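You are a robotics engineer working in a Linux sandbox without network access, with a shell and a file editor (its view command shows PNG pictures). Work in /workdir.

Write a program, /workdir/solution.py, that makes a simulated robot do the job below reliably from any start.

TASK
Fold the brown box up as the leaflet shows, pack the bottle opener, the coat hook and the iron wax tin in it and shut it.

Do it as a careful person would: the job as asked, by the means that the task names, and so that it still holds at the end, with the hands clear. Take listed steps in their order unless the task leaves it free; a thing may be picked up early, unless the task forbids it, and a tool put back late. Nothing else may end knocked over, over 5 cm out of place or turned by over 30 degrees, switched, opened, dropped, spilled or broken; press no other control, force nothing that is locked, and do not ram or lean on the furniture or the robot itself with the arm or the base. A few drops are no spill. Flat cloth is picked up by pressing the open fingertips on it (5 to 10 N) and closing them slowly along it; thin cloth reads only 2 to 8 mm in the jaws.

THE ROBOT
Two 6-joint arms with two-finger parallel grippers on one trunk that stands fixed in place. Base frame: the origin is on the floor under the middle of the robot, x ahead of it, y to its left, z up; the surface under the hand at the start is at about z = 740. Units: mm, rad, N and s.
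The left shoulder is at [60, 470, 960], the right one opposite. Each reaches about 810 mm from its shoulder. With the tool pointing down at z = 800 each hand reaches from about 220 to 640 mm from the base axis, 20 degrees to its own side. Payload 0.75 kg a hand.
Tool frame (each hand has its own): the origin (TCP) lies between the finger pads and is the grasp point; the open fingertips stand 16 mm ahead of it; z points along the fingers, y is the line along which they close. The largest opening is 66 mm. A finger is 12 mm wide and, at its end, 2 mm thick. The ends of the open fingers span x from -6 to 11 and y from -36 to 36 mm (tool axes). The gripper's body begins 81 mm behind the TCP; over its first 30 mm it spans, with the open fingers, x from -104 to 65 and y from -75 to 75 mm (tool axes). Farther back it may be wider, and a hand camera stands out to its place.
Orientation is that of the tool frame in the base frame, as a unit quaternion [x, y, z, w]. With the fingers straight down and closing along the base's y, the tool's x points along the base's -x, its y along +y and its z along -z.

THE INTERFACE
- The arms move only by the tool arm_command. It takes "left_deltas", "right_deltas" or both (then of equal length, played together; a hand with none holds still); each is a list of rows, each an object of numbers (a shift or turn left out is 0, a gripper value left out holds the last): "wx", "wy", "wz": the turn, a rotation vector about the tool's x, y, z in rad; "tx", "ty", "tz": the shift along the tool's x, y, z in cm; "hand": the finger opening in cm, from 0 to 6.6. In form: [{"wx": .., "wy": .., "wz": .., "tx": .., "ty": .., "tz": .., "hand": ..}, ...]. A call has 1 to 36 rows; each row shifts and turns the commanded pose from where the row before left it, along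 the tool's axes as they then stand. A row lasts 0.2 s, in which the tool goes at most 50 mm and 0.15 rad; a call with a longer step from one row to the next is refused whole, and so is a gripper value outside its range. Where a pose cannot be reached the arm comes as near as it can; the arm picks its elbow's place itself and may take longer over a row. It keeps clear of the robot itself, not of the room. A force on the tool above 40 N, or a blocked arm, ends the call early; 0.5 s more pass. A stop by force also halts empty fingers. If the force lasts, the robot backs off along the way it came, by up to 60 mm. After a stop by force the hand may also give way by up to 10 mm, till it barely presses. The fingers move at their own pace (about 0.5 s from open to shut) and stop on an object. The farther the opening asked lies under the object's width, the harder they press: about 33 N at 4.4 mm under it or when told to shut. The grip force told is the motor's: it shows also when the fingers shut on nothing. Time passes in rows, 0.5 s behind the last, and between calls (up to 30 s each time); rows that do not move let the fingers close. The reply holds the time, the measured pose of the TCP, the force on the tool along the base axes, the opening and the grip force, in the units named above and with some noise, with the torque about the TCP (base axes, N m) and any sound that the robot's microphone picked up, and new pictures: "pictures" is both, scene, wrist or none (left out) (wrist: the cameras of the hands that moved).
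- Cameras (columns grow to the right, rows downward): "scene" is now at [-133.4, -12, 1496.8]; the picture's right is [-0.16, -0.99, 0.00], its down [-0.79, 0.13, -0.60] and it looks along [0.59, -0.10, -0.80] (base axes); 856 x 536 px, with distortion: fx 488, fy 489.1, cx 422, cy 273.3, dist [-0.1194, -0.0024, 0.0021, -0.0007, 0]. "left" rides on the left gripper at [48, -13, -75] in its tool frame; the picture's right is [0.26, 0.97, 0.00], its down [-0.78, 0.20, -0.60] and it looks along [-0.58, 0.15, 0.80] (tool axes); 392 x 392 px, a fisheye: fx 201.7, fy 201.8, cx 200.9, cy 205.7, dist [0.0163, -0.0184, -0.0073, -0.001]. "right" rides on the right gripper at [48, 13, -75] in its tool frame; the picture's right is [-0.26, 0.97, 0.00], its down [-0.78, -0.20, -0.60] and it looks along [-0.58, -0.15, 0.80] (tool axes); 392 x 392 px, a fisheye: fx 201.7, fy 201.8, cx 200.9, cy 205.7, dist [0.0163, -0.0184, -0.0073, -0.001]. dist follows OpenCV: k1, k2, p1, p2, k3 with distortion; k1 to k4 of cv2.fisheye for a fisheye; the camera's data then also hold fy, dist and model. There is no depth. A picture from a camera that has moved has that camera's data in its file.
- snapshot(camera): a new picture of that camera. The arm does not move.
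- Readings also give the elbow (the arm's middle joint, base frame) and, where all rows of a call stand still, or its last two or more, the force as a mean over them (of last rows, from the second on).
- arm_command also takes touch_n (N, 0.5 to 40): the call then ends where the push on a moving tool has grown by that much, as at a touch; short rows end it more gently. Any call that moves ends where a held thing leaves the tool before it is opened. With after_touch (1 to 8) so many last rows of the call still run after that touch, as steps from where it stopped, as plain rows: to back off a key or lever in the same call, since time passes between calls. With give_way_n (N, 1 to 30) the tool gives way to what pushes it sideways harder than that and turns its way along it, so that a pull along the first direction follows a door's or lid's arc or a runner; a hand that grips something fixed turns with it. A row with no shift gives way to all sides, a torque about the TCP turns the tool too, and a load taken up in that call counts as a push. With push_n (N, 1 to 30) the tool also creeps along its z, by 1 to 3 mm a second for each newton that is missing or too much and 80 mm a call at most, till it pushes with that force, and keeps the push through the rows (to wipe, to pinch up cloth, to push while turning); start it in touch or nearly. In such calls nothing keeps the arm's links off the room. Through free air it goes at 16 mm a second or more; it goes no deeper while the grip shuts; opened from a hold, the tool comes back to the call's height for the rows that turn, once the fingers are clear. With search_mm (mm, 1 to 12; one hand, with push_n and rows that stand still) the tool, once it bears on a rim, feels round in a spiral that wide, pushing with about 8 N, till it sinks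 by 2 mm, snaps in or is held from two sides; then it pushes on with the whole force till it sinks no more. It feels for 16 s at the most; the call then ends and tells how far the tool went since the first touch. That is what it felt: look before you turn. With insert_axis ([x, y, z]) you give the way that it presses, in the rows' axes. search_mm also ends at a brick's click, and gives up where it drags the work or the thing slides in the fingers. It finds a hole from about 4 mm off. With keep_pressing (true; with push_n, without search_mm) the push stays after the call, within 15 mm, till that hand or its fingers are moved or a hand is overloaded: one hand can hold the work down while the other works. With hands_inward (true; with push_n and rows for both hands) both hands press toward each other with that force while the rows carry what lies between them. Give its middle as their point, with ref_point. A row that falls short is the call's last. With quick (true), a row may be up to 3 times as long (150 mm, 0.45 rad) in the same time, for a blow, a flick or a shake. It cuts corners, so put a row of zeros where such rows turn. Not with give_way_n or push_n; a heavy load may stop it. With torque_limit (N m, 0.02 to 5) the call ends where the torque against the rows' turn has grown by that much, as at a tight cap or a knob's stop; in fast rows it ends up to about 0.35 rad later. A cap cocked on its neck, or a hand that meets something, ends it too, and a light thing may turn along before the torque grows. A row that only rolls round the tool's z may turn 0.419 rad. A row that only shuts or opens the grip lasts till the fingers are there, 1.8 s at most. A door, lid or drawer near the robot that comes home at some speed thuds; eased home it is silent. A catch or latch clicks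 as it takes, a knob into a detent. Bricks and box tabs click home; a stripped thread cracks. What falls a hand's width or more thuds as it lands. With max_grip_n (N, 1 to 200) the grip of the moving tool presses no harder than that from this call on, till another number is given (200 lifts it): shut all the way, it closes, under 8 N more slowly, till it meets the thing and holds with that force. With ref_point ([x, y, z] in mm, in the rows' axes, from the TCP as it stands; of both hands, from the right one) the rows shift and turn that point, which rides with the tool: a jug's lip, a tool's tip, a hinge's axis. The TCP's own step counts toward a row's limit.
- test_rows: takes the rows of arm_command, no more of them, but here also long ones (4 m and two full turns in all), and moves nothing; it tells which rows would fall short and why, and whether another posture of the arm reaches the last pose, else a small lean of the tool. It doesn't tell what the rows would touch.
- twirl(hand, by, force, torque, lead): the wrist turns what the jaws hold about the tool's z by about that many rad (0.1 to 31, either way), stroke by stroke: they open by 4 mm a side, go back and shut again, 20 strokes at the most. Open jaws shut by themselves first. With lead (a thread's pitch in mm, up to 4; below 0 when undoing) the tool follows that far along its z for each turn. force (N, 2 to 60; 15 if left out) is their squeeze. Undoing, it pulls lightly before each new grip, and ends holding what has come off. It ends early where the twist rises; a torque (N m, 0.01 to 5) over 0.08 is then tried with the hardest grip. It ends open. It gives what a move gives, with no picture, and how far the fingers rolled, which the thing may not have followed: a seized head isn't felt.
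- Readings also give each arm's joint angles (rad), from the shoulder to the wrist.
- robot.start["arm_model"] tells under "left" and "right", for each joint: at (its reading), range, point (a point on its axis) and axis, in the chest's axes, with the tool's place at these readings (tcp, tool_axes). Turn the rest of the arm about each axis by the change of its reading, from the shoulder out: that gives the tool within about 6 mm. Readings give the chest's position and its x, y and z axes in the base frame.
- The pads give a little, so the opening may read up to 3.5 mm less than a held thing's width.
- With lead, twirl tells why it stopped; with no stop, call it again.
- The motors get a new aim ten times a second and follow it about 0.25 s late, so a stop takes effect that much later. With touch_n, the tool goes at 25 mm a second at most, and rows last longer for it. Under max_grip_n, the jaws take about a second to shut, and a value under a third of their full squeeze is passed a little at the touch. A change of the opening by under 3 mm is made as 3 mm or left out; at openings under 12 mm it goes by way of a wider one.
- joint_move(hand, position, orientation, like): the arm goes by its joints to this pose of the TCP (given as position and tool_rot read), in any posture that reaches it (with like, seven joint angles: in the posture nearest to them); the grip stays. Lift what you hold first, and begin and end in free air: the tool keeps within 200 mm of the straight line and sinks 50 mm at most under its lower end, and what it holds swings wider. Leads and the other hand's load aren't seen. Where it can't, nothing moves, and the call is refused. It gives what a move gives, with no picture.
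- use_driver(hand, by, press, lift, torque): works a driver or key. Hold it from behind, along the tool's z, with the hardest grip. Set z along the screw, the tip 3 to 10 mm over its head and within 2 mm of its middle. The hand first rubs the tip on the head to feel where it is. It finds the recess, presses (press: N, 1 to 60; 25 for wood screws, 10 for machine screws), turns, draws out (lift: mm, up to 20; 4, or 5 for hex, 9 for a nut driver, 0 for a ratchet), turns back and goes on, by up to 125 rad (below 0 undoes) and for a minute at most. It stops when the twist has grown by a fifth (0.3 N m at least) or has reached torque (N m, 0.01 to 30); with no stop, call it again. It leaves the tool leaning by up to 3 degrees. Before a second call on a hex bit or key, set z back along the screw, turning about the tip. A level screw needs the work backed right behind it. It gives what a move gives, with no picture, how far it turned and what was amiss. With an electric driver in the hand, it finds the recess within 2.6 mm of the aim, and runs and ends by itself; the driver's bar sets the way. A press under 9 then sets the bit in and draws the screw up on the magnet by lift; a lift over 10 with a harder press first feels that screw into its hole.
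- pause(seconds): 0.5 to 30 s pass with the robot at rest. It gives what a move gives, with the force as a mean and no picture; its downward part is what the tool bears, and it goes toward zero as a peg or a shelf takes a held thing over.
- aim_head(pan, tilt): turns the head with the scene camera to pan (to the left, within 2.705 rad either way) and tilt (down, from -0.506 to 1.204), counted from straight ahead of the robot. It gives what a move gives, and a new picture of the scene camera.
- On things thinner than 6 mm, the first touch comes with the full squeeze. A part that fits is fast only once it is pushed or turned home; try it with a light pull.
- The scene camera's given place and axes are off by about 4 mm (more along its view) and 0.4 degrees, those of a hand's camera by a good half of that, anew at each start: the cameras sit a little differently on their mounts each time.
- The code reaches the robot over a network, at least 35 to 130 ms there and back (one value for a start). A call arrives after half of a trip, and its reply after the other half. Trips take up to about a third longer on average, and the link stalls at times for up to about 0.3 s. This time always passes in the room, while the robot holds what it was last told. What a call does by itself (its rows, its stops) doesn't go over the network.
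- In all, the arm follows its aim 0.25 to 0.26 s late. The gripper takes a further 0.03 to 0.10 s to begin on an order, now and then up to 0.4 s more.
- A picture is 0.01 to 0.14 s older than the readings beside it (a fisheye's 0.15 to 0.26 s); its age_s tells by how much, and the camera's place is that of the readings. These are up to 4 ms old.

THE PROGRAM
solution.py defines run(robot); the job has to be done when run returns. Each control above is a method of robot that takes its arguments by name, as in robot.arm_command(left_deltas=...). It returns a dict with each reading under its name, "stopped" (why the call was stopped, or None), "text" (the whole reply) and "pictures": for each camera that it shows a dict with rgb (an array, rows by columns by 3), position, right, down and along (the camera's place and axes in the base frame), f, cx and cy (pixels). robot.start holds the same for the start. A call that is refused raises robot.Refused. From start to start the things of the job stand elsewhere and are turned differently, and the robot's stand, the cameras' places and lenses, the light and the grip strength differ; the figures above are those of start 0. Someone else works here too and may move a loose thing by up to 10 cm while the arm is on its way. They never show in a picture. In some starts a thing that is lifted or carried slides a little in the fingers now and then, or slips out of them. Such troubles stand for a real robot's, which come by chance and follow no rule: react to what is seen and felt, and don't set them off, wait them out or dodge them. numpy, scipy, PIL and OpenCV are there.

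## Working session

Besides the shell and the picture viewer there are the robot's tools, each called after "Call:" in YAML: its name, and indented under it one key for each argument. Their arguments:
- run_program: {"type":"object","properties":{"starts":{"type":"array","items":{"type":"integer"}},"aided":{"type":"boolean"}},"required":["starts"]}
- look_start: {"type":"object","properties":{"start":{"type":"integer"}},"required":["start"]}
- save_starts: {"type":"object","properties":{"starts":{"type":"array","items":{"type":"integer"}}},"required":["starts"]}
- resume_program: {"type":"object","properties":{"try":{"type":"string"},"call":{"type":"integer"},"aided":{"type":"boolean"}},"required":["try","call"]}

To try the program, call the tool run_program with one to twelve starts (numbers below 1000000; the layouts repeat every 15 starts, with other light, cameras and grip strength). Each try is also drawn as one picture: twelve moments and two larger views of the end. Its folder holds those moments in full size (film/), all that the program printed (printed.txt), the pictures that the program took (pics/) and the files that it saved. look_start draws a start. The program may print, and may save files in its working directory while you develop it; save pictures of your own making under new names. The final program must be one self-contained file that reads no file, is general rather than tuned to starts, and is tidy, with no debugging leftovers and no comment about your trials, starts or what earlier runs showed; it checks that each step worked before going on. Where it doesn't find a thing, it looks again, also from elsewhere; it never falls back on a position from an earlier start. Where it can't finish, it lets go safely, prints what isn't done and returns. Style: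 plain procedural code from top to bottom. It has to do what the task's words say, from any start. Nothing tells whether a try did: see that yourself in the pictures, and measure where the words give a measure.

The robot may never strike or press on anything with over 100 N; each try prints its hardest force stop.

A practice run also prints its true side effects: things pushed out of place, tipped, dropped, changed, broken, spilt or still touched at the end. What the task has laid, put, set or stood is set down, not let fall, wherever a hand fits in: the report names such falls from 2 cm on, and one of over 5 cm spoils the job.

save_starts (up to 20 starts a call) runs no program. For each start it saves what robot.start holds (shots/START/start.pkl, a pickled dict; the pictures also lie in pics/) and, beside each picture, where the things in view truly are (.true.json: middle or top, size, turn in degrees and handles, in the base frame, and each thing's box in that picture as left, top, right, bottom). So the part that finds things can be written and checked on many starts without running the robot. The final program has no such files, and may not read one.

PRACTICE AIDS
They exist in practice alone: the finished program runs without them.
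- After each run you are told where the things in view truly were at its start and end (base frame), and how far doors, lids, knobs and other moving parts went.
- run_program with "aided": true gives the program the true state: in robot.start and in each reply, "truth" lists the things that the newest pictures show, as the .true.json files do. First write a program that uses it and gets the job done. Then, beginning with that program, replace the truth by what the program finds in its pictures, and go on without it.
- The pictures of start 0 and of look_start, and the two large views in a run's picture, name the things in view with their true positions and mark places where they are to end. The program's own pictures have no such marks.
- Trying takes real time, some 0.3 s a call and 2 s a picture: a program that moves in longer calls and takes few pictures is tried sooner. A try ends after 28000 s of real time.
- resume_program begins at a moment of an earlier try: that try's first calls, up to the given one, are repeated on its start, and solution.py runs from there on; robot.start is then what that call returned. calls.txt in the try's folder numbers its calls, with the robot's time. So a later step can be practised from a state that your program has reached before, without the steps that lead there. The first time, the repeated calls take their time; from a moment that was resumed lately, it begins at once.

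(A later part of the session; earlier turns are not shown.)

```bash
cd /workdir; cat src/e_prep.py src/g_shut.py
```

```text
# ---------------------------------------------------------------- getting ready

HEAD_AIMS = [(0.05, 0.98), (0.3, 0.9), (-0.2, 0.9)]
# Poses over the blank for the left hand (mirrored for the right): x, y, height, turn, lean toward x and y.
SURVEY = [(340, 160, 120, 80, 0, 8), (400, 110, 100, 20, -18, 20), (330, 40, 80, -40, 15, 10), (400, 200, 90, -90, 12, -10),
          (390, 60, 120, -140, -15, 26), (350, 130, 70, -190, 0, 0), (420, 150, 60, -100, -25, 6)]


def find_blank():
    """Clear the head's view and aim it, here and there if need be, till it sees the blank."""
    for arm in (left, right):
        home(arm)
    for pan, tilt in HEAD_AIMS:
        note(job.robot.aim_head(pan=pan, tilt=tilt))
        view = snapshot()
        balance([view])
        place, axes = camera(view)
        # The blank's shape is drawn as the middle of the picture would show it, and sought all over the table.
        box.pose[:2] = (place + axes[:, 2] * (TABLE - place[2]) / axes[2, 2])[:2]
        search_box(view)
        with suppress(Trouble):
            locate()
            return
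    raise Trouble("the blank is not to be seen")


def touch_card(arm, at, axes, finger):
    """Feel for the card with one fingertip."""
    swing(arm, at + vec(0, 0, 40), axes, OPEN, finger)
    move(arm, dict(at=at + vec(0, 0, 12)), finger=finger)
    learn_trim(arm)
    for height in range(8, -14, -2):
        move(arm, dict(at=at + vec(0, 0, height)), finger=finger, pace=1.5)
        if read_tip(arm, finger)[2] - at[2] - height > 3:
            touch = arm, read_joints(arm), finger, read_gap(arm)
            rise(arm, 50)
            return touch
    raise Trouble(f"the {arm.name} hand does not feel the blank")


def check_unmoved():
    before = box.pose.copy()
    locate()
    if np.abs(box.pose - before).max() > 8:
        raise Trouble("the blank has been moved")


def survey(arm):
    """Learn where the hand truly is, from its camera's views of the flat blank and a touch."""
    arm.error[:] = 0
    views = locate()
    for x, y, height, turn, to_x, to_y in SURVEY:
        at = vec(x, y if arm is left else 90 - 0.7 * y, TABLE + height)
        pose = lambda lean: [(at, leaning(turn * arm.side, to_x, lean))]
        views.append(look_from(arm, *pose(least_lean(arm, pose, to_y))[0]))
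    balance(views[1:])
    dev("cast", f"{arm.cast:.3f} {arm.gain:.2f} head {head.cast:.3f} {head.gain:.2f}")
    rise(arm, 40)
    check_unmoved()
    unknowns = unknown(arm.error, ERROR_SPREAD)
    if arm is left:
        unknowns += unknown(box.pose, (10, 10, 3)) + unknown(head.error, HEAD_SPREAD)
    fit(views, unknowns, (30, 30, 22, 15, 10, 6, 4, 3, 2))
    at = on_box(-50, 50 if arm is left else -150, CARD)
    pose = lambda lean: [(at, box_axes(-90 * arm.side, 8, lean))]
    touch = touch_card(arm, *pose(least_lean(arm, pose))[0], arm.side)
    park(arm)
    dev("touch", f"{tip_height(*touch):.1f}")
    count = fit(views, unknowns, (4, 3, 2, 2), [touch])
    dev("survey", f"{tip_height(*touch):.1f}", arm.error, box.pose, count)
    keep("survey_" + arm.name, (views, touch))
    check_unmoved()
    if count < 400:
        raise Trouble(f"the {arm.name} hand's pictures do not fit the blank")


def hold_down(arm, u, v, turn, least, force=18, height=CARD, poses=()):
    """Press the fingertips on card that lies level. Gives their places for these further poses of the box."""
    way = [vec(x, y, TABLE) + about_z(yaw) @ vec(u, v, height) for x, y, yaw in (box.pose, *poses)]
    axes = leaning(turn, 0, least_lean(arm, lambda lean: [(at, leaning(turn, 0, lean)) for at in way], least))
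    way = [at + vec(0, 0, tip_drop(axes)) for at in way]
    swing(arm, way[0] + vec(0, 0, 90), axes, 4.0)
    move(arm, dict(at=way[0] + vec(0, 0, 12)), pace=20)
    learn_trim(arm)
    move(arm, dict(at=way[0]), dict(push=press(force)), pace=4)
    return way


def let_up(arm):
    move(arm, dict(at=read_tip(arm, 0) + vec(0, 0, 4), push=press(0)))
    rise(arm, 90)


def drag_blank(goal):
    """Press both hands on the flat blank, and slide it."""
    poses = np.linspace(box.pose, goal, 35)[1:]
    park(right)
    ways = hold_down(left, 0, 150, 90, 0, 10, poses=poses), hold_down(right, 0, -150, -90, 10, 10, poses=poses)
    send_both(*(plan(arm, [dict(at=at, push=press(10) + 3 * (at - before) / np.linalg.norm(at - before))
                           for before, at in zip(way, way[1:])], pace=40) for arm, way in zip((left, right), ways)))
    box.pose[:] = goal
    let_up(right)
    park(right)
    let_up(left)


def carry_box(goal):
    """Take the box by its near side, and slide it."""
    def grip(fold):
        return dict(at=on_panel("near", -HALF_LENGTH - 26, 0, -CARD / 2, dict(near=fold)), axes=box_axes(-90))

    begin = grip(fold_of("near"))
    park(right)
    swing(left, begin["at"] + vec(0, 0, 75), begin["axes"], 44.0)
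    move(left, begin, pace=20)
    learn_trim(left)
    move(left, dict(gap=0.0), max_grip_n=15)
    box.pose[:] = goal
    move(left, grip(90), pace=12)
    move(left, dict(gap=24.0))
    rise(left, 75)


def place_box(x, y, turn=0, slack=12):
    """See that the box stands at this place."""
    for attempt in range(5):
        miss = vec(x, y, turn) - box.pose
        if np.linalg.norm(miss[:2]) < slack + 2 * attempt and abs(miss[2]) < (slack + 2 * attempt) / 3.5:
            return
        slide = drag_blank if fold_of("near") < 65 else carry_box
        slide(vec(x, y, turn) + 0.6 * (attempt > 1) * np.clip(miss, (-15, -15, -5), (15, 15, 5)))
        locate(left)
    raise Trouble("the box does not slide to its place")


def fold_wings():
    fold_over("near wing", 212, 39.8, 89, (385, 70))
    fold_over("far wing", 212, 39.8, 89, (367, 55))


def bend_lid(name, grip, stops):
    """With the floor held down, take a panel of the lid where grip(folds of rear wall, lid and flap) says, and lead it
    through stops, each these folds and the seconds they are held for. The last one is where the lid should stay."""
    locate(left, folds=["back"])
    place_box(365, 90)
    park(left)
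    hold_down(right, 0, 18, -90, 36, 15)
    folds = fold_of("back"), fold_of("lid"), max(fold_of("flap"), 40 - fold_of("back"))
    begin = grip(*folds)
    swing(left, begin["at"] - 70 * begin["axes"][:, 2], begin["axes"], 56.0)
    move(left, begin, pace=20)
    learn_trim(left)
    DEV.quiet, DEV.all = False, True
    move(left, dict(gap=0.0), max_grip_n=15)
    check_held(name)
    for *goal, seconds in stops:
        move(left, *(grip(*between) for between in np.linspace(folds, goal, 7)[1:]), pace=12)
        wait(seconds)
        dev("held")
        check_held(name)
        folds = goal
    move(left, dict(gap=30.0, push=press(0)))
    rise(left, 70)
    DEV.quiet, DEV.all = True, False
    park(left)
    let_up(right)
    park(right)
    set_folds(dict(back=folds[0], lid=0, flap=folds[2]))
    locate(folds=["back"])
    if fold_of("back") < folds[0] - 13:
        raise Trouble("the rear wall does not stay up")


def tilt_lid():
    """Lift the lid by a wing till the flap stays clear of the table."""
    def grip(back, lid, _):
        return dict(at=on_panel("near wing", -WING_CREASE - 22, 212, -CARD / 2, dict(back=back, lid=lid)),
                    axes=box_axes(-90, 0, 35 - back - lid), push=vec(0, 0, back / 40))

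    bend_lid("near wing", grip, [(48, 4, 0, 3), (24, 0, 0, 0.5)])


def raise_lid():
    """Fold the flap and lift the lid by it till the rear wall stands. The flap's spring is what will keep the lid shut,
    so it is left half folded."""
    def grip(back, lid, flap):
        return dict(at=on_panel("flap", 0, FLAP_CREASE + 18, -CARD / 2, dict(back=back, lid=lid, flap=flap)),
                    axes=box_axes(0, 0, 90 - back - lid - flap) @ about_y(-12), push=vec(0, 0, back / 36))

    bend_lid("flap", grip, [(18, 8, 102, 5), (72, 28, 38, 6), (38, 12, 57, 0.5)])


def shut_lid():
    """The left hand backs the rear wall and tips the lid over; the right one steadies the box, then tucks the flap in."""
    locate(folds=["back", "lid"])
    place_box(*PACKING_PLACE)
    park(left)
    forward = about_z(box.pose[2]) @ vec(0, -1, 0)
    DEV.quiet = False
    reach_in(right, on_box(0, -HALF_WIDTH - 6, 38), box_axes(-90, 0, -40), 50.0, 0, (0, -12, 0))
    swing(left, on_box(0, 280, 170), box_axes(0, 0, 70), OPEN, 1)
    move(left, dict(at=on_box(0, 270, 35)), dict(at=on_box(0, 220, 35)), finger=1, pace=25)
    learn_trim(left)
    heel = on_box(0, HALF_WIDTH + 2, 35)
    for v in (160, 120, 100):
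        move(left, dict(at=on_box(0, v, 35)), finger=1, pace=8)
    move(left, dict(at=heel, push=2.5 * forward), finger=1, pace=8)
    for roll in (62, 54, 46, 38):
        move(left, dict(at=heel, axes=box_axes(0, 0, roll), push=1.5 * forward + press(1.5)), finger=1, pace=4)
    move(left, dict(push=press(1.5)), finger=1)
    move(right, dict(at=on_box(0, -118, 41)), dict(at=on_box(0, -118, 125)), dict(at=on_box(0, -85, 128)), pace=15)
    learn_trim(right)
    for lid, flap in ((63, 60), (63, 75), (63, 90), (64, 102), (67, 107), (70, 108), (73, 108), (76, 107), (79, 104), (82, 100)):
        folds = dict(back=90, lid=lid, flap=flap)
        at, force = on_panel("flap", 0, FLAP_CREASE + 22, 4.2, folds), 0.062 * (flap - 50)
        inward = (on_panel("flap", 0, FLAP_CREASE + 22, 3.2, folds) - at) * force
        send_both(plan(left, [dict(at=heel, axes=box_axes(0, 0, 38 - (lid - 63) / 1.15), push=press(1.5) + (0.5 + force) * forward)], 1, 4),
                  plan(right, [dict(at=vec(*at[:2], max(at[2] - 3.5, TABLE + 58)), push=inward)], 0, 6))
    move(left, dict(push=press(1.5) + forward), finger=1)
    move(right, dict(at=on_box(0, -90, 62), push=press(0)), dict(at=on_box(0, -90, 95)), dict(at=on_box(0, -52, 95)), pace=15)
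    move(right, dict(at=on_box(0, -52, 56)), dict(push=press(8)), pace=4)
    move(left, dict(at=heel + vec(0, 0, 8) - 10 * forward, push=press(0)), finger=1)
    rise(left, 90)
    park(left)
    wait(8)
    let_up(right)
    park(right)
    set_folds(dict(back=88, lid=93, flap=86))
    wait(5)
    locate(folds=["lid"])
    if fold_of("lid") < 85:
        set_folds(dict(back=48, lid=52, flap=55))
        raise Trouble("the lid does not stay shut")
```

```bash
cd /workdir; cat src/f_fold.py; cat dev/harness.py dev/x.py dev/final.py
```

```text
# ---------------------------------------------------------------- folding

def curl(name, along, length, stage):
    """Pin the level card inside a crease with one left finger, take the edge beyond the crease with the other one and
    roll the hand. Stage 0 lifts the panel, 1 squeezes it right over, 2 lays it flat."""
    _, crease, (du, dv), _ = PANELS[name]
    pin, turn, fold = -(du + dv), -90 * abs(du), fold_of(name)
    roll, force = (36 if name == "top" else 47, 43, 34)[stage], 18 if du < 0 else 22
    inset = length + 6 if stage == 2 else min(62 - length * np.cos(np.radians(max(fold - 6, 0))), 28 if fold > 70 else 22)
    at = on_box(crease[0] - inset * du + along * abs(dv), crease[1] - inset * dv + along * abs(du), CARD)
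    inward, axis = about_z(box.pose[2]) @ vec(-du, -dv, 0), about_z(box.pose[2]) @ vec(dv, -du, 0)

    def rolled(angle, lean):
        return turned(axis * angle) @ box_axes(turn, -abs(lean * dv), lean * abs(du))

    def roll_hand(*stops, **options):
        left.gap = read_gap(left)
        move(left, *(dict(at=at, axes=rolled(angle, lean), **stop) for angle, stop in stops), finger=pin, **options)

    lean = least_lean(left, lambda lean: [(at - rolled(angle, lean) @ vec(0, 33 * pin, 0), rolled(angle, lean)) for angle in (-6, roll + 5)])
    at[2] += 5.5 * np.sin(np.radians(abs(lean)))
    print('CURL', name, f'inset {inset:.0f} stage {stage} fold {fold:.0f} lean {lean}')
    swing(left, at + vec(0, 0, 85) - 5 * inward, rolled(5, lean), OPEN, pin)
    move(left, dict(at=at + vec(0, 0, 8) - 5 * inward, axes=rolled(-1, lean)), finger=pin, pace=20)
    learn_trim(left)
    move(left, dict(at=at + vec(0, 0, 4)), finger=pin, pace=4)
    DEV.quiet, DEV.all = False, True
    move(left, dict(at=at), dict(push=press(20) + 2 * inward * (stage > 0)), finger=pin, pace=4)
    if stage == 0:
        # A flat panel's edge is only as high as the card is thick: the outer finger is lowered till the table bears it.
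        torques = []
        for angle in np.arange(-1.6, -5.5, -0.4 if fold < 15 else -4):
            move(left, dict(at=at, axes=rolled(angle, lean)), finger=pin)
            torques.append(axis @ job.reply["left_ft_torque"])
            if torques[-1] - min(torques[-3:]) > 0.22 and read_tip(left, pin)[2] - read_tip(left, -pin)[2] > 2:
                break
        print('   tips', read_tip(left, pin)[2] - TABLE, read_tip(left, -pin)[2] - TABLE, f'{angle:.1f}/{torques[-1] - min(torques[-3:]):.2f}')
        # The fingers close no farther than the roll needs, lest the inner one slide into the crease.
        send(left, [dict(hand=(length + 2 + inset / 4 - max(fold, 0) / 6) / 10)] + [{}] * 4, max_grip_n=11)
        at += inward * min((read_tip(left, pin) - at) @ inward + 4, 0)
        roll_hand((angle + 1.5, dict(push=press(force + 3) + inward)), pace=1)
        roll_hand((14, {}), (roll, dict(push=press(force) + inward)), pace=6)
    elif stage == 1:
        send(left, [dict(hand=(inset + 18) / 10)] + [{}] * 5, max_grip_n=6)
        roll_hand((roll / 2, {}), pace=4)
        roll_hand((roll, dict(push=press(force - 6) + 2 * inward)), pace=4)
        before, least = OPEN + 3, max(inset - 15, 7.5)
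        while least + 3 < read_gap(left) < before - 2:
            before = read_gap(left)
            roll_hand((roll, dict(gap=max(before - 9, least))), max_grip_n=10)
        if name in ("near", "far") and inset < 25 and read_gap(left) < 24:
            roll_hand((roll + 5, dict(gap=2.0, push=press(force - 11) + 2 * inward)), max_grip_n=20)
    else:
        roll_hand(*((angle, dict(gap=gap)) for angle, gap in ((14, 60), (29, 52), (34, 41), (31, 29), (17, 21))), pace=4, max_grip_n=15)
    wait((4, 8, 1.5)[stage])
    dev("held")
    DEV.quiet, DEV.all = True, False
    # The crease can clamp a leaning fingertip, so the hand leaves the card upright; it ends aslant, to see the panel.
    left.gap = read_gap(left)
    move(left, dict(at=at, push=press(7)), dict(gap=OPEN), dict(axes=rolled(1, lean), push=press(4)),
         dict(at=at + vec(0, 0, 8), push=press(0)), finger=pin, pace=7, max_grip_n=15)
    move(left, dict(at=at + vec(0, 0, 8) - 90 * rolled(roll / 2, lean)[:, 2], axes=rolled(roll / 2, lean)), finger=pin, pace=30)


def fold_over(name, along, length, goal, place):
    """With the box at this place, curl a panel in strokes till it stays folded by `goal` degrees."""
    for stroke in range(12):
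        if fold_of(name) < goal:
            locate(left, folds=[name])
        fold = fold_of(name)
        if fold >= goal - max(stroke - 5, 0) * (goal > 50):
            return
        place_box(*place, slack=28 if stroke else 14)
        curl(name, along + 4 * ((stroke + 1) % 3 - 1), length, int(fold > 30 and goal > 50) + int(fold > 62 and "wing" in name))
    raise Trouble(f"the {name} panel does not stay folded")


def check_held(name):
    if read_gap(left) < 1.2:
        raise Trouble(f"the {name} is not between the fingers")


def fold_ear(s, t, furthest):
    """Take an ear between the fingers, turn it in far beyond square and let it set."""
    side = "far" if s > 0 else "near"
    name = f"{side} {'back' if t > 0 else 'front'} ear"
    tilt, rest = 90, 0.63 * (furthest - 10)
    if fold_of(name) >= rest:
        return

    def pose(angle, tilt, lean):
        at = on_panel(name, s * (HALF_LENGTH + 30), t * (EAR_CREASE + 42), -CARD / 2, {name: angle, side: tilt})
        return at, box_axes(s * t * (angle - 90), 0, lean)

    def reached(angle, tilt):
        return dict(zip(("at", "axes"), pose(angle, tilt, least_lean(left, lambda lean: [pose(angle, tilt, lean)]))))

    # Folding a side may have bent its ears back. An ear that is missed is sought at another angle next time.
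    guess = fold_of(name) - 10
    set_folds({name: (guess + 10) % 160 - 40})
    begin = reached(guess, fold_of(side))
    way = [reached(angle, tilt) for angle in np.linspace(guess, furthest, 11)]
    swing(left, begin["at"] - 60 * begin["axes"][:, 2], begin["axes"], 62.0)
    move(left, begin, pace=20)
    learn_trim(left)
    move(left, dict(gap=0.0), max_grip_n=12)
    check_held(name)
    move(left, *way, pace=9)
    wait(7)
    dev("ear", read_gap(left))
    check_held(name)
    move(left, *(reached(angle, 90) for angle in np.linspace(furthest, rest, 6)[1:]), pace=9)
    move(left, dict(gap=20.0))
    rise(left, 60)
    set_folds({name: rest})


def reach_in(arm, at, axes, gap, finger, back):
    """Bring a fingertip down beside its place, `back` mm (box axes) from it, and then to it."""
    before = at + about_z(box.pose[2]) @ vec(*back)
    swing(arm, before + vec(0, 0, 85), axes, gap, finger)
    move(arm, dict(at=before + vec(0, 0, 8)), finger=finger, pace=20)
    learn_trim(arm)
    move(arm, dict(at=before), dict(at=at), finger=finger, pace=4)


def roll_front():
    """Push the front wall upright, roll the inner wall over the ears with the upper finger and squeeze the two together."""
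    def straddle(v, height, inner_v, inner_height, force):
        span = vec(inner_v - v, inner_height - height)
        roll = np.degrees(np.arctan2(span[1], span[0]))
        return dict(at=on_box(0, v, height), axes=box_axes(0, lean * max(1 - roll / 45, 0), -roll), gap=np.linalg.norm(span),
                    push=press(force) + about_z(box.pose[2]) @ vec(0, 1, 0))

    lean = least_lean(right, lambda lean: [(on_box(0, 12 - HALF_WIDTH, 15), box_axes(0, lean, 0))])
    begin = straddle(-165, 27, -140, 76, 0)
    reach_in(right, begin["at"], begin["axes"], begin["gap"], -1, (0, -30, 0))
    move(right, *(straddle(*stop) for stop in ((-150, 27, -125, 79, 0), (-130, 27, -105, 85, 0), (-108, 29, -84, 88, 0),
                                              (-92, 29, -66, 86, 0.3), (-85, 28, -51, 78, 0.6))), finger=-1, pace=4, max_grip_n=20)
    for stop in ((-83, 28, -42, 67, 1), (-81.5, 27, -38, 53, 1.5), (-80.5, 25, -37, 39, 2.5), (-80, 22, -40, 29, 3), (-79.5, 18, -45.5, 21, 3),
                 (-79, 15, -54, 15, 3)):
        move(right, straddle(*stop), finger=-1, pace=4)
        if read_tip(right, 1)[2] > TABLE + stop[3] + 28:
            raise Trouble("the inner wall is caught on the ears")
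    move(right, dict(gap=4), max_grip_n=40)
    # Rocking the hand walks the tabs over the floor to their slots.
    for stroke, roll in enumerate((6, -3) * 5):
        right.gap = read_gap(right)
        if right.gap < 9.5 and stroke > 1:
            break
        move(right, dict(at=on_box(0, -HALF_WIDTH - 2.5, 15), axes=box_axes(0, lean, -roll), push=press(1)), finger=-1, pace=4)
    # The grip is eased, and the inner finger strokes the tabs down into the slots.
    move(right, dict(at=on_box(0, -HALF_WIDTH - 2.5, 15), axes=box_axes(0, lean, 0), push=press(1)), finger=-1, pace=4)
    wait(2)
    send(right, [dict(hand=0)] + [{}] * 6, max_grip_n=8)
    move(right, dict(at=on_box(0, -HALF_WIDTH - 2.5, 10), push=press(8)), finger=-1, pace=2)
    move(right, dict(at=on_box(0, -HALF_WIDTH - 2.5, 6), push=press(12)), finger=-1, pace=2)
    dev("held")
    right.gap = read_gap(right)
    move(right, dict(push=press(0)), dict(gap=min(right.gap + 18, OPEN)), max_grip_n=20)
    rise(right, 80)


def fold_sides():
    fold_over("near", 10, 48.5, 87, (392, 190))
    fold_over("far", 10, 48.5, 87, (365, 215, 2))


def fold_ears():
    """The front and rear wall can only rise past ears that stay square by themselves."""
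    locate(left)
    place_box(372, 115)
    for s in (1, -1):
        hold_down(right, -45 * s, -168, -90, 30)
        fold_ear(s, -1, 148)
        fold_ear(s, 1, 158)
        let_up(right)
    park(right)


def raise_front():
    """Curl the inner wall's edge off the table, slide a finger under it and stand the whole wall up."""
    job.clicks = 0
    fold_over("top", 5, 52, 11, (365, 170))
    place_box(365, 170, slack=28)
    hold_down(left, 0, 30, 90, 30)
    way = [on_box(0, -155, 12), on_box(0, -140, 26)] + [on_panel("front", 0, -HALF_WIDTH - 58, 0, dict(front=angle)) for angle in range(40, 91, 10)]
    DEV.quiet, DEV.all = False, True
    reach_in(right, on_box(0, -166, 3.5), box_axes(0, 0, -45), OPEN, -1, (0, -26, 0))
    for at in way:
        move(right, dict(at=at, push=about_z(box.pose[2]) @ vec(0, 1.2, 0)), finger=-1, pace=5)
    wait(5)
    DEV.quiet, DEV.all = True, False
    move(right, *(dict(at=at, push=press(0)) for at in way[:1:-1]), finger=-1)
    rise(right, 80)
    park(right)
    let_up(left)
    set_folds(dict(front=50))
    locate(left, folds=["front"])
    if fold_of("front") < 30:
        set_folds(dict(top=0))
        raise Trouble("the front wall does not stay up")


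def lock_front():
    """The wall is locked once its tabs have clicked and it stands by itself."""
    locate(left)
    place_box(368, 100)
    hold_down(left, 0, 42, 90, 30)
    DEV.quiet, DEV.all = False, True
    roll_front()
    DEV.quiet, DEV.all = True, False
    park(right)
    let_up(left)
    set_folds({"front": 90, "top": 82, "inner": 97, "near": 89, "far": 89, "near front ear": 90, "far front ear": 90})
    locate(left, folds=["front"])
    if fold_of("front") < 80:
        set_folds(dict(front=52, top=52, inner=60))
        job.clicks = 0
        raise Trouble("the front wall does not stand")
    set_folds(dict(front=90))
    for u in (0, -50, 50):
        if job.clicks < 2:
            DEV.quiet, DEV.all = False, True
            hold_down(left, u, -70.5, 90, 4, 22, WALL + 3.5)
            wait(2)
            let_up(left)
            DEV.quiet, DEV.all = True, False
    if job.clicks < 2:
        raise Trouble("the front wall's tabs are not home")

# ---------------------------------------------------------------- DEV
import pickle, copy, traceback
np.set_printoptions(precision=1, suppress=True, linewidth=220)
import builtins
def print(*a):
    with open('log.txt', 'a') as f: builtins.print(*a, file=f)
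    if str(a[0]).startswith(('Trouble', 'Not done', 'The box', '!')): builtins.print(*a)
LAYOUTS = [(433,10),(424,103),(448,73),(419,82),(441,74),(367,11),(399,69),(323,109),(441,164),(410,57),(406,96),(424,92),(431,54),(413,79),(431,166)]
def layout(robot):
    T = robot.start['truth']; T = T['things'] if isinstance(T, dict) else T
    c = [t for t in T if t['name'] == 'brown box'][0]['centre']
    return int(np.argmin(np.linalg.norm(np.array(LAYOUTS) - c[:2], axis=1)))
SHORT = {'left side': 'near', 'right side': 'far', 'left front ear': 'nfe', 'left back ear': 'nbe', 'right front ear': 'ffe', 'right back ear': 'fbe',
         'front wall': 'front', 'wall top': 'top', 'inner wall': 'inner', 'back wall': 'back', 'lid': 'lid', 'left lid wing': 'nw', 'right lid wing': 'fw', 'lid flap': 'flap'}
class Proxy:
    def __init__(s, robot, n): s.r = robot; s.n = n; s.start = robot.start; s.Refused = robot.Refused; s.truth = {}; s.shown = {}; s.loud = True
    def __getattr__(s, name):
        def call(**kw):
            r = getattr(s.r, name)(**kw); s.n += 1
            T = r.get('truth', []); T = T['things'] if isinstance(T, dict) else T
            for t in T: s.truth[t['name']] = t
            if name == 'joint_move' and DEV.all: print(f' {s.n} joint_move', r['left_contact_force'], r['left_position'], r['right_position'], [l for l in r['text'].split('\n') if not l.startswith(('left_', 'right_', 'time', 'chest', 'head', 'left joints', 'right joints', 'stops so far'))])
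            if name == 'arm_command' and r['stopped']: print(f' {s.n} stop', r['left_contact_force'], r['left_position'], r['right_position'])
            if name == 'arm_command' and DEV.always and not DEV.quiet:
                arm = left if 'left_deltas' in kw else right; old = job.reply; job.reply = r
                a, b = true_pose(arm, arm.q), true_pose(arm, read_joints(arm)); job.reply = old
                tip = lambda P: P[0] + P[1] @ fingertip(0, 0)
                B = about_z(box.pose[2]).T if hasattr(box, 'pose') else np.eye(3); o = on_box(0, 0, 0) if hasattr(box, 'pose') else 0
                extra = [l for l in r['text'].split('\n') if not l.startswith(('left_', 'right_', 'time', 'chest', 'head', 'left joints', 'right joints', 'stops so far'))]
                f = lambda x: ' '.join('%.0f' % y for y in x); g = lambda x: ' '.join('%.1f' % y for y in x)
                ch = s.changes()
                if ch or extra or DEV.all: print(f" {s.n}{arm.name[0]} [{f(B @ (tip(a) - o))}] e[{f(B @ (tip(b) - tip(a)))}] F{r[arm.name + '_contact_force'][2]:.0f} g{r[arm.name + '_finger_gap']:.1f}/{r[arm.name + '_gripper_force']:.0f}", ch, *extra)
            return r
        return call
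    def changes(s, every=False):
        out = []
        for n, t in sorted(s.truth.items()):
            if n == 'brown box': k, v, x = 'box', np.array([*t['centre'], t['yaw'], t['tilt']]), f"{t['centre'][0]:.0f},{t['centre'][1]:.0f},{t['centre'][2] - 741:.0f}/{t['yaw']:.0f}/{t['tilt']}"
            elif n[10:] in SHORT: k, v, x = SHORT[n[10:]], np.array([t['now']]), '%.1f' % t['now']
            else: continue
            if np.abs(v - s.shown.get(k, 0)).max() > 0.7 or every and np.abs(v).max() > 0.7: out.append(f'{k}={x}'); s.shown[k] = v
        return ' '.join(out)
DEV = SimpleNamespace(all=False, quiet=False, always=True, kept=[], stop=None, once=None)
def dev(*a):
    ch = job.robot.changes()
    if a != ('held',) or ch: print(f'#{job.robot.n}', *a, ch)
def keep(name, data):
    def slim(x):
        if isinstance(x, SimpleNamespace) and hasattr(x, 'tone'):
            return SimpleNamespace(**{k: (v.astype(np.uint8) if k == 'rgb' else v.name if k == 'arm' and v else v) for k, v in vars(x).items() if k not in ('tone', 'bright', 'card', 'table', 'clear')})
        if isinstance(x, (list, tuple)): return [slim(y) for y in x]
        return x
    pickle.dump(dict(data=slim(data), left=left.error, right=right.error, scene=head.error, casts={o.name: (o.cast, o.gain) for o in (head, left, right)}, truth=job.robot.truth), open(f'{job.robot.n:04d}_{name}.pkl', 'wb'))
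def mark(name):
    pickle.dump((job.robot.n, vars(left), vars(right), vars(box), {**{k: v for k, v in vars(job).items() if k not in ('robot',)}, 'head': vars(head)}, job.robot.truth), open(f'mark_{name}.pkl', 'wb'))
    print(f'MARK {name} call={job.robot.n} t={job.reply["time"]:.0f}', job.robot.changes(name in ('5', '7', '10', '12')))
def resume(robot, path):
    n, l, r, b, j, t = pickle.load(open(path, 'rb'))
    vars(left).update(l); vars(right).update(r); vars(box).update(b); vars(job).update(j); job.robot = Proxy(robot, n); job.robot.truth = t; job.robot.changes()
    vars(head).update(j.get('head', dict(error=j.get('scene_error'))))
    for o in (head, left, right): vars(o).setdefault('cast', 0.0); vars(o).setdefault('gain', 1.0)
    vars(job).setdefault('carrying', False); vars(job).setdefault('unpacked', list(THINGS)); DEV.quiet = True
    for arm in (left, right):
        if not hasattr(arm, 'trim'): arm.trim, arm.aim = np.zeros(3), arm.q
def begin(robot):
    job.robot, job.reply, head.error, box.folds = Proxy(robot, 0), robot.start, np.zeros(6), np.zeros(len(PANELS))
    job.clicks, job.carrying, job.unpacked, box.pose, DEV.quiet = 0, False, list(THINGS), np.zeros(3), True
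    for arm in (left, right):
        arm.error = np.zeros(len(ERROR_SPREAD))
    for o in (head, left, right): o.cast, o.gain = 0.0, 1.0
def work(first):
    for number, (what, step) in list(enumerate(STEPS))[first:]:
        if what == DEV.stop: return
        if not try_step(what, step):
            withdraw(); print("Not done:", what); return
        mark(str(number + 1))
    print("The box is folded, packed and shut.")
def snap(*names):
    for n in names: job.robot.snapshot(camera=n)
def T(n):
    long = {v: k for k, v in SHORT.items()}
    return job.robot.truth['brown box ' + long[n]]['now']
def true_box():
    if hasattr(DEV, 'dry'): return
    t = job.robot.truth['brown box']; box.pose = vec(t['centre'][0] + 2.2, t['centre'][1] - 1.7, t['yaw'] + 0.4)
def true_fold(*names):
    if hasattr(DEV, 'dry'): return
    for n in names: box.folds[NUMBER[{'nw': 'near wing', 'fw': 'far wing'}.get(n, n)]] = T(n)

def resume_any(robot):
    import glob
    for path in sorted(glob.glob('/workdir/runs/*/mark_*.pkl'), reverse=True)[:400]:
        try: j = pickle.load(open(path, 'rb'))[4]
        except Exception: continue
        if abs(j['reply']['time'] - robot.start['time']) < 1.6 and np.abs(np.array(j['reply']['left_position']) - robot.start['left_position']).max() < 0.6:
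            resume(robot, path); return int(path.split('_')[-1][:-4])
    raise SystemExit('no mark')
def run(robot):
    begin(robot); work(0)
"""Build the final solution.py from src/ without the dev lines."""
import glob, re, sys
text = ''.join(open(p).read() for p in sorted(glob.glob('/workdir/src/[a-y]_*.py')))
lines = [l for l in text.split('\n') if not re.match(r"\s*(DEV\.|dev\(|keep\(|mark\(|print\('CURL'|print\('   tips')", l)]
text = '\n'.join(lines).rstrip() + '\n'
text = re.sub(r'\n+(# -{20,} )', r'\n\n\n\1', text)
assert 'DEV' not in text and 'truth' not in text
compile(text, 'solution.py', 'exec')
open(sys.argv[1] if len(sys.argv) > 1 else '/workdir/solution.py', 'w').write(text)
print(len(text.split('\n')), 'lines; longest', max(map(len, text.split('\n'))))
```

```bash
cd /workdir; grep -n "MARK 10" -A200 runs/083_start1017/log.txt | cut -c1-220 | head -150; ls runs/083_start1017 | head -80
```

```text
260:MARK 10 call=577 t=1058 box=365,90,0/-1/0 back=40.1 front=89.5 inner=97.3 nbe=93.2 nfe=89.6 nw=89.8 near=88.8 flap=57.8 fbe=92.4 ffe=89.6 fw=91.3 far=88.9 top=81.8
261-#579 seen 356 0.011 0.94 [364.7  88.2   0. ] 
262-#581 seen 351 0.011 0.94 [364.8  88.1   0.1] 
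263-#581 found bott 0.88 [ 627.5 -164.5   14.5] iron 0.81 [ 492.5 -208.   168. ] coat 0.78 [ 588.5 -326.5  339. ] 
264-#584 close 0.97 [ 630.5 -166.    14.5] 
265-#594 seen 198 0.002 0.63 [345.9  42.9   0.6] box=345,44,0/0/0 back=39.4
266-#600 gripped 15.5 
267-#605 set 15.5 [ 1.3  9.1 21.5] box=324,84,0/5/0 back=36.7 front=90.6 inner=96.5 lid=-0.5 top=82.6
268-#611 inside 0.55 [293.9  10.4 267.5] [299.9  46.4  90.6] box=324,80,0/4/0 back=35.4 front=89.5
269-#613 seen 4 0.176 0.61 [344.5  46.5   2. ] 
270-#613 seen 61 0.008 0.80 [325.6  83.1   7.5] 
271-Trouble in packing the things: the box is not to be seen
272-#613 where ['pack_things:1347', 'locate:652'] 
273-#619 seen 111 0.020 0.89 [322.2  77.6   4.8] 
274-#621 seen 145 0.027 0.89 [323.1  77.6   4. ] 
275-#621 seen 140 0.025 0.89 [322.9  77.6   4.2] 
276-#621 found iron 0.81 [ 492.5 -208.   168. ] coat 0.78 [ 588.5 -326.5  339. ] 
277-#624 close 0.89 [ 588.5 -328.   337.5] 
278-#634 seen 156 0.002 0.62 [345.3  42.7   0.4] box=344,44,0/0/0
279-#640 gripped 4.3 
280-#644 set 4.3 [-0.1 -1.8 -2.5] 
281-#650 inside 0.76 [377.3  53.7 270.5] [376.2  46.9 -89.6] 
282-#652 seen 153 0.041 0.75 [346.1  42.6   0.4] 
283-#652 seen 83 0.015 0.77 [345.   46.9   3.9] 
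284-#655 seen 178 0.042 0.85 [345.8  42.5   0.4] 
285-#655 seen 182 0.038 0.85 [345.9  42.7   0.4] 
286-#655 found iron 0.81 [ 492.5 -208.   168. ] 
287-#658 close 0.94 [ 488.  -206.5  197. ] 
288-#663 gripped 47.3 
289-#667 set 47.3 [ 0.9 -1.3 -0.8] 
290-#673 inside 0.89 [349.4  20.7  40. ] [349.   24.7  90.4] 
291-#676 seen 174 0.042 0.85 [345.8  42.6   0.3] 
292-#676 seen 175 0.038 0.85 [345.8  43.    0.6] 
293-#676 left over bott 0.21 coat 0.19 iron 0.14 
294-MARK 11 call=676 t=1225 
295-#678 seen 276 0.012 0.87 [345.8  42.4   0.6] back:31.1 lid:5.1 
296- 683l [0 209 66] e[-1 1 1] F3 g65.9/0 back=40.7
297- 684l [0 149 66] e[0 1 -0] F3 g65.9/0 back=58.4 lid=1.2
298- 685l [-0 109 66] e[2 1 -0] F3 g65.9/0 back=77.7 lid=2.9
299- 686l [0 89 66] e[2 1 -1] F3 g65.9/0 back=88.5 lid=3.9
300- 687l [0 67 66] e[2 -1 2] F6 g65.9/0 back=90.6 lid=24.2
301- 688l [-0 63 64] e[2 1 1] F-1 g65.9/0 lid=33.9
302- 689l [-0 59 62] e[3 1 0] F-2 g65.9/0 lid=44.0
303- 690l [-0 56 59] e[2 1 -1] F-2 g65.9/0 lid=54.8
304- 691l [0 53 55] e[2 1 1] F-1 g65.9/0 lid=63.5
305- 695l [0 53 55] e[2 -2 3] F-2 g65.9/0 flap=69.6
306- 696l [0 53 55] e[2 -2 3] F-3 g65.9/0 flap=88.7
307- 697l [0 52 55] e[2 -1 2] F-1 g65.9/0 back=88.4 lid=66.1 flap=99.9
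308- 698l [-0 51 54] e[2 -1 3] F3 g65.9/0 back=90.0 flap=111.2
309- 699l [0 51 52] e[2 -2 4] F6 g65.7/0 box=345,43,0/0/0 lid=67.6 flap=114.9
310- 700l [0 50 51] e[4 -3 5] F8 g65.8/0 box=345,41,0/0/0 back=90.7 lid=68.5 flap=119.9 fbe=93.2
311- 701l [-0 49 50] e[4 -5 7] F9 g65.8/0 box=346,38,0/0/0 lid=69.4 flap=124.2
312- 702l [0 48 48] e[5 -6 9] F9 g65.8/0 box=347,36,0/0/0 nbe=94.1 flap=126.4 fbe=94.0
313- 703l [-0 48 47] e[5 -8 11] F12 g65.7/0 box=347,33,0/0/0 lid=70.6 flap=129.0 fbe=94.7
314- 704l [-0 48 47] e[6 -8 11] F12 g65.9/0 nbe=94.8 flap=129.8
315- 705r [-0 -52 95] e[-2 0 -0] F2 g50.0/0 back=87.2 nbe=93.6 lid=78.3 flap=139.8 fbe=93.0
316- 706r [-0 -52 56] e[-1 7 14] F19 g50.0/0 back=89.2 nbe=91.0 lid=83.4 flap=158.6 fbe=91.0
317- 707l [-0 58 55] e[0 0 -1] F-3 g65.9/0 back=86.8 nbe=89.3 lid=86.2 fbe=89.3
318- 711r [-2 -44 73] e[-0 1 2] F-1 g50.0/0 inner=95.8 lid=83.8 flap=152.3 fw=90.5 top=83.3
319- 712r [-2 -102 142] e[1 0 1] F-2 g50.0/0 lid=50.3 flap=95.7
320- 713r [-21 -442 244] e[-0 -0 0] F1 g65.9/0 back=49.3
321-#716 seen 245 0.052 0.76 [348.9  32.6   0.3] lid:0.8 
322-#716 seen 316 0.034 0.82 [348.4  60.8   1. ] lid:12.0 
323-Trouble in shutting the lid: the lid does not stay shut
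324-#716 where ['shut_lid:1120'] 
325-#722 seen 111 0.012 0.78 [348.6  61.2   0.2] back:120.3 lid:65.6 
326- 723l [-92 0 102] e[-0 2 1] F1 g43.0/0 box=343,9,0/10/0 back=64.3 nbe=90.9 lid=59.6 fbe=90.9
327- 724l [-92 0 27] e[2 -7 21] F26 g42.6/0 box=345,-32,1/15/0 nbe=91.7
328- 725l [-92 0 27] e[3 -12 18] F13 g0.0/25 box=346,-32,0/15/0 nbe=96.0 flap=96.5 fbe=95.1
329- 726l [-91 0 28] e[9 -7 18] F19 g0.0/26 box=349,-46,0/16/0 back=65.2 nbe=98.9 nw=88.8 fbe=98.2 fw=89.2
330- 727l [-91 0 28] e[7 -11 18] F17 g23.9/0 box=348,-61,0/8/0 nbe=100.6 flap=97.7 fbe=99.7
331- 728l [-91 0 103] e[-1 -1 -0] F-4 g24.1/0 back=52.4 nbe=93.6 lid=52.5 flap=95.4 fbe=93.0
332-#731 seen 8 0.195 0.25 [346.   34.3  -0.5] 
333-#731 seen 122 0.005 0.48 [347.8 -46.3   7.9] 
334- 732l [-92 0 102] e[-1 2 1] F-0 g44.1/0 box=348,-93,0/21/0 back=66.5 nbe=96.5 lid=58.6 fbe=96.3
335- 733l [-92 0 27] e[-2 -8 22] F20 g43.5/0 box=358,-135,0/26/0
336- 734l [-92 0 27] e[-1 -10 20] F6 g0.0/9 box=359,-135,0/26/0 back=65.6
337- 735l [-92 0 28] e[-6 -6 3] F1 g0.0/9 box=370,-131,0/22/0 back=0.0 nbe=93.6 lid=95.4 flap=98.8 fbe=93.0
338- 737l [-92 0 102] e[0 1 -2] F-3 g23.9/0 back=18.9 lid=53.1 flap=95.4
339-#740 seen 1 0.287 0.19 [343.5  40.   -0.8] 
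340-#740 seen 318 0.014 0.64 [ 372.5 -130.4   23. ] 
341-Trouble in shutting the lid: the left hand cannot reach [ 288. -166.  842.]
342-#740 where ['shut_lid:1083', 'place_box:786', 'carry_box:769', 'swing:290'] 
343- 742l [-43 203 102] e[1 1 47] F-2 g48.0/0 back=19.8 lid=51.0
344-#746 seen 284 0.015 0.81 [ 372.5 -130.9   22.2] back:10.2 lid:61.9 
345-Trouble in shutting the lid: the left hand cannot reach [ 287. -166.  842.]
346-#746 where ['shut_lid:1083', 'place_box:786', 'carry_box:769', 'swing:290'] 
347-#752 seen 300 0.017 0.81 [ 372.6 -130.9   22.2] back:16.7 lid:54.5 
348-Trouble in shutting the lid: the left hand cannot reach [ 288. -166.  842.]
349-#752 where ['shut_lid:1083', 'place_box:786', 'carry_box:769', 'swing:290'] 
350-#758 seen 304 0.019 0.81 [ 372.5 -131.    22.4] back:18.7 lid:52.1 
351-Trouble in shutting the lid: the left hand cannot reach [ 287. -166.  842.]
352-#758 where ['shut_lid:1083', 'place_box:786', 'carry_box:769', 'swing:290'] 
353-#764 seen 311 0.019 0.81 [ 372.3 -131.    22.3] back:19.3 lid:51.3 
354-Trouble in shutting the lid: the left hand cannot reach [ 287. -166.  842.]
355-#764 where ['shut_lid:1083', 'place_box:786', 'carry_box:769', 'swing:290'] 
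356-Not done: shutting the lid
0006_seen.pkl
0008_seen.pkl
0032_seen.pkl
0042_survey_left.pkl
0044_seen.pkl
0046_seen.pkl
0070_seen.pkl
0081_survey_right.pkl
0083_seen.pkl
0086_seen.pkl
0101_seen.pkl
0124_seen.pkl
0142_seen.pkl
0159_seen.pkl
0162_seen.pkl
0171_seen.pkl
0189_seen.pkl
0206_seen.pkl
0223_seen.pkl
0240_seen.pkl
0243_seen.pkl
0252_seen.pkl
0298_seen.pkl
0307_seen.pkl
0324_seen.pkl
0347_seen.pkl
0350_seen.pkl
0359_seen.pkl
0393_seen.pkl
0396_seen.pkl
0405_seen.pkl
0428_seen.pkl
0447_seen.pkl
0450_seen.pkl
0459_seen.pkl
0475_seen.pkl
0493_seen.pkl
0507_seen.pkl
0523_seen.pkl
0526_seen.pkl
0535_seen.pkl
0554_seen.pkl
0557_seen.pkl
0577_seen.pkl
0579_seen.pkl
0581_seen.pkl
0584_close.pkl
0594_seen.pkl
0611_packed.pkl
0613_seen.pkl
0619_seen.pkl
0621_seen.pkl
0624_close.pkl
0634_seen.pkl
0650_packed.pkl
0652_seen.pkl
0655_seen.pkl
0658_close.pkl
0673_packed.pkl
0676_seen.pkl
0678_seen.pkl
0716_seen.pkl
0722_seen.pkl
0731_seen.pkl
0740_seen.pkl
0746_seen.pkl
0752_seen.pkl
0758_seen.pkl
0764_seen.pkl
calls.txt
film
film.png
log.txt
mark_1.pkl
mark_10.pkl
mark_11.pkl
mark_2.pkl
mark_3.pkl
mark_4.pkl
mark_5.pkl
```

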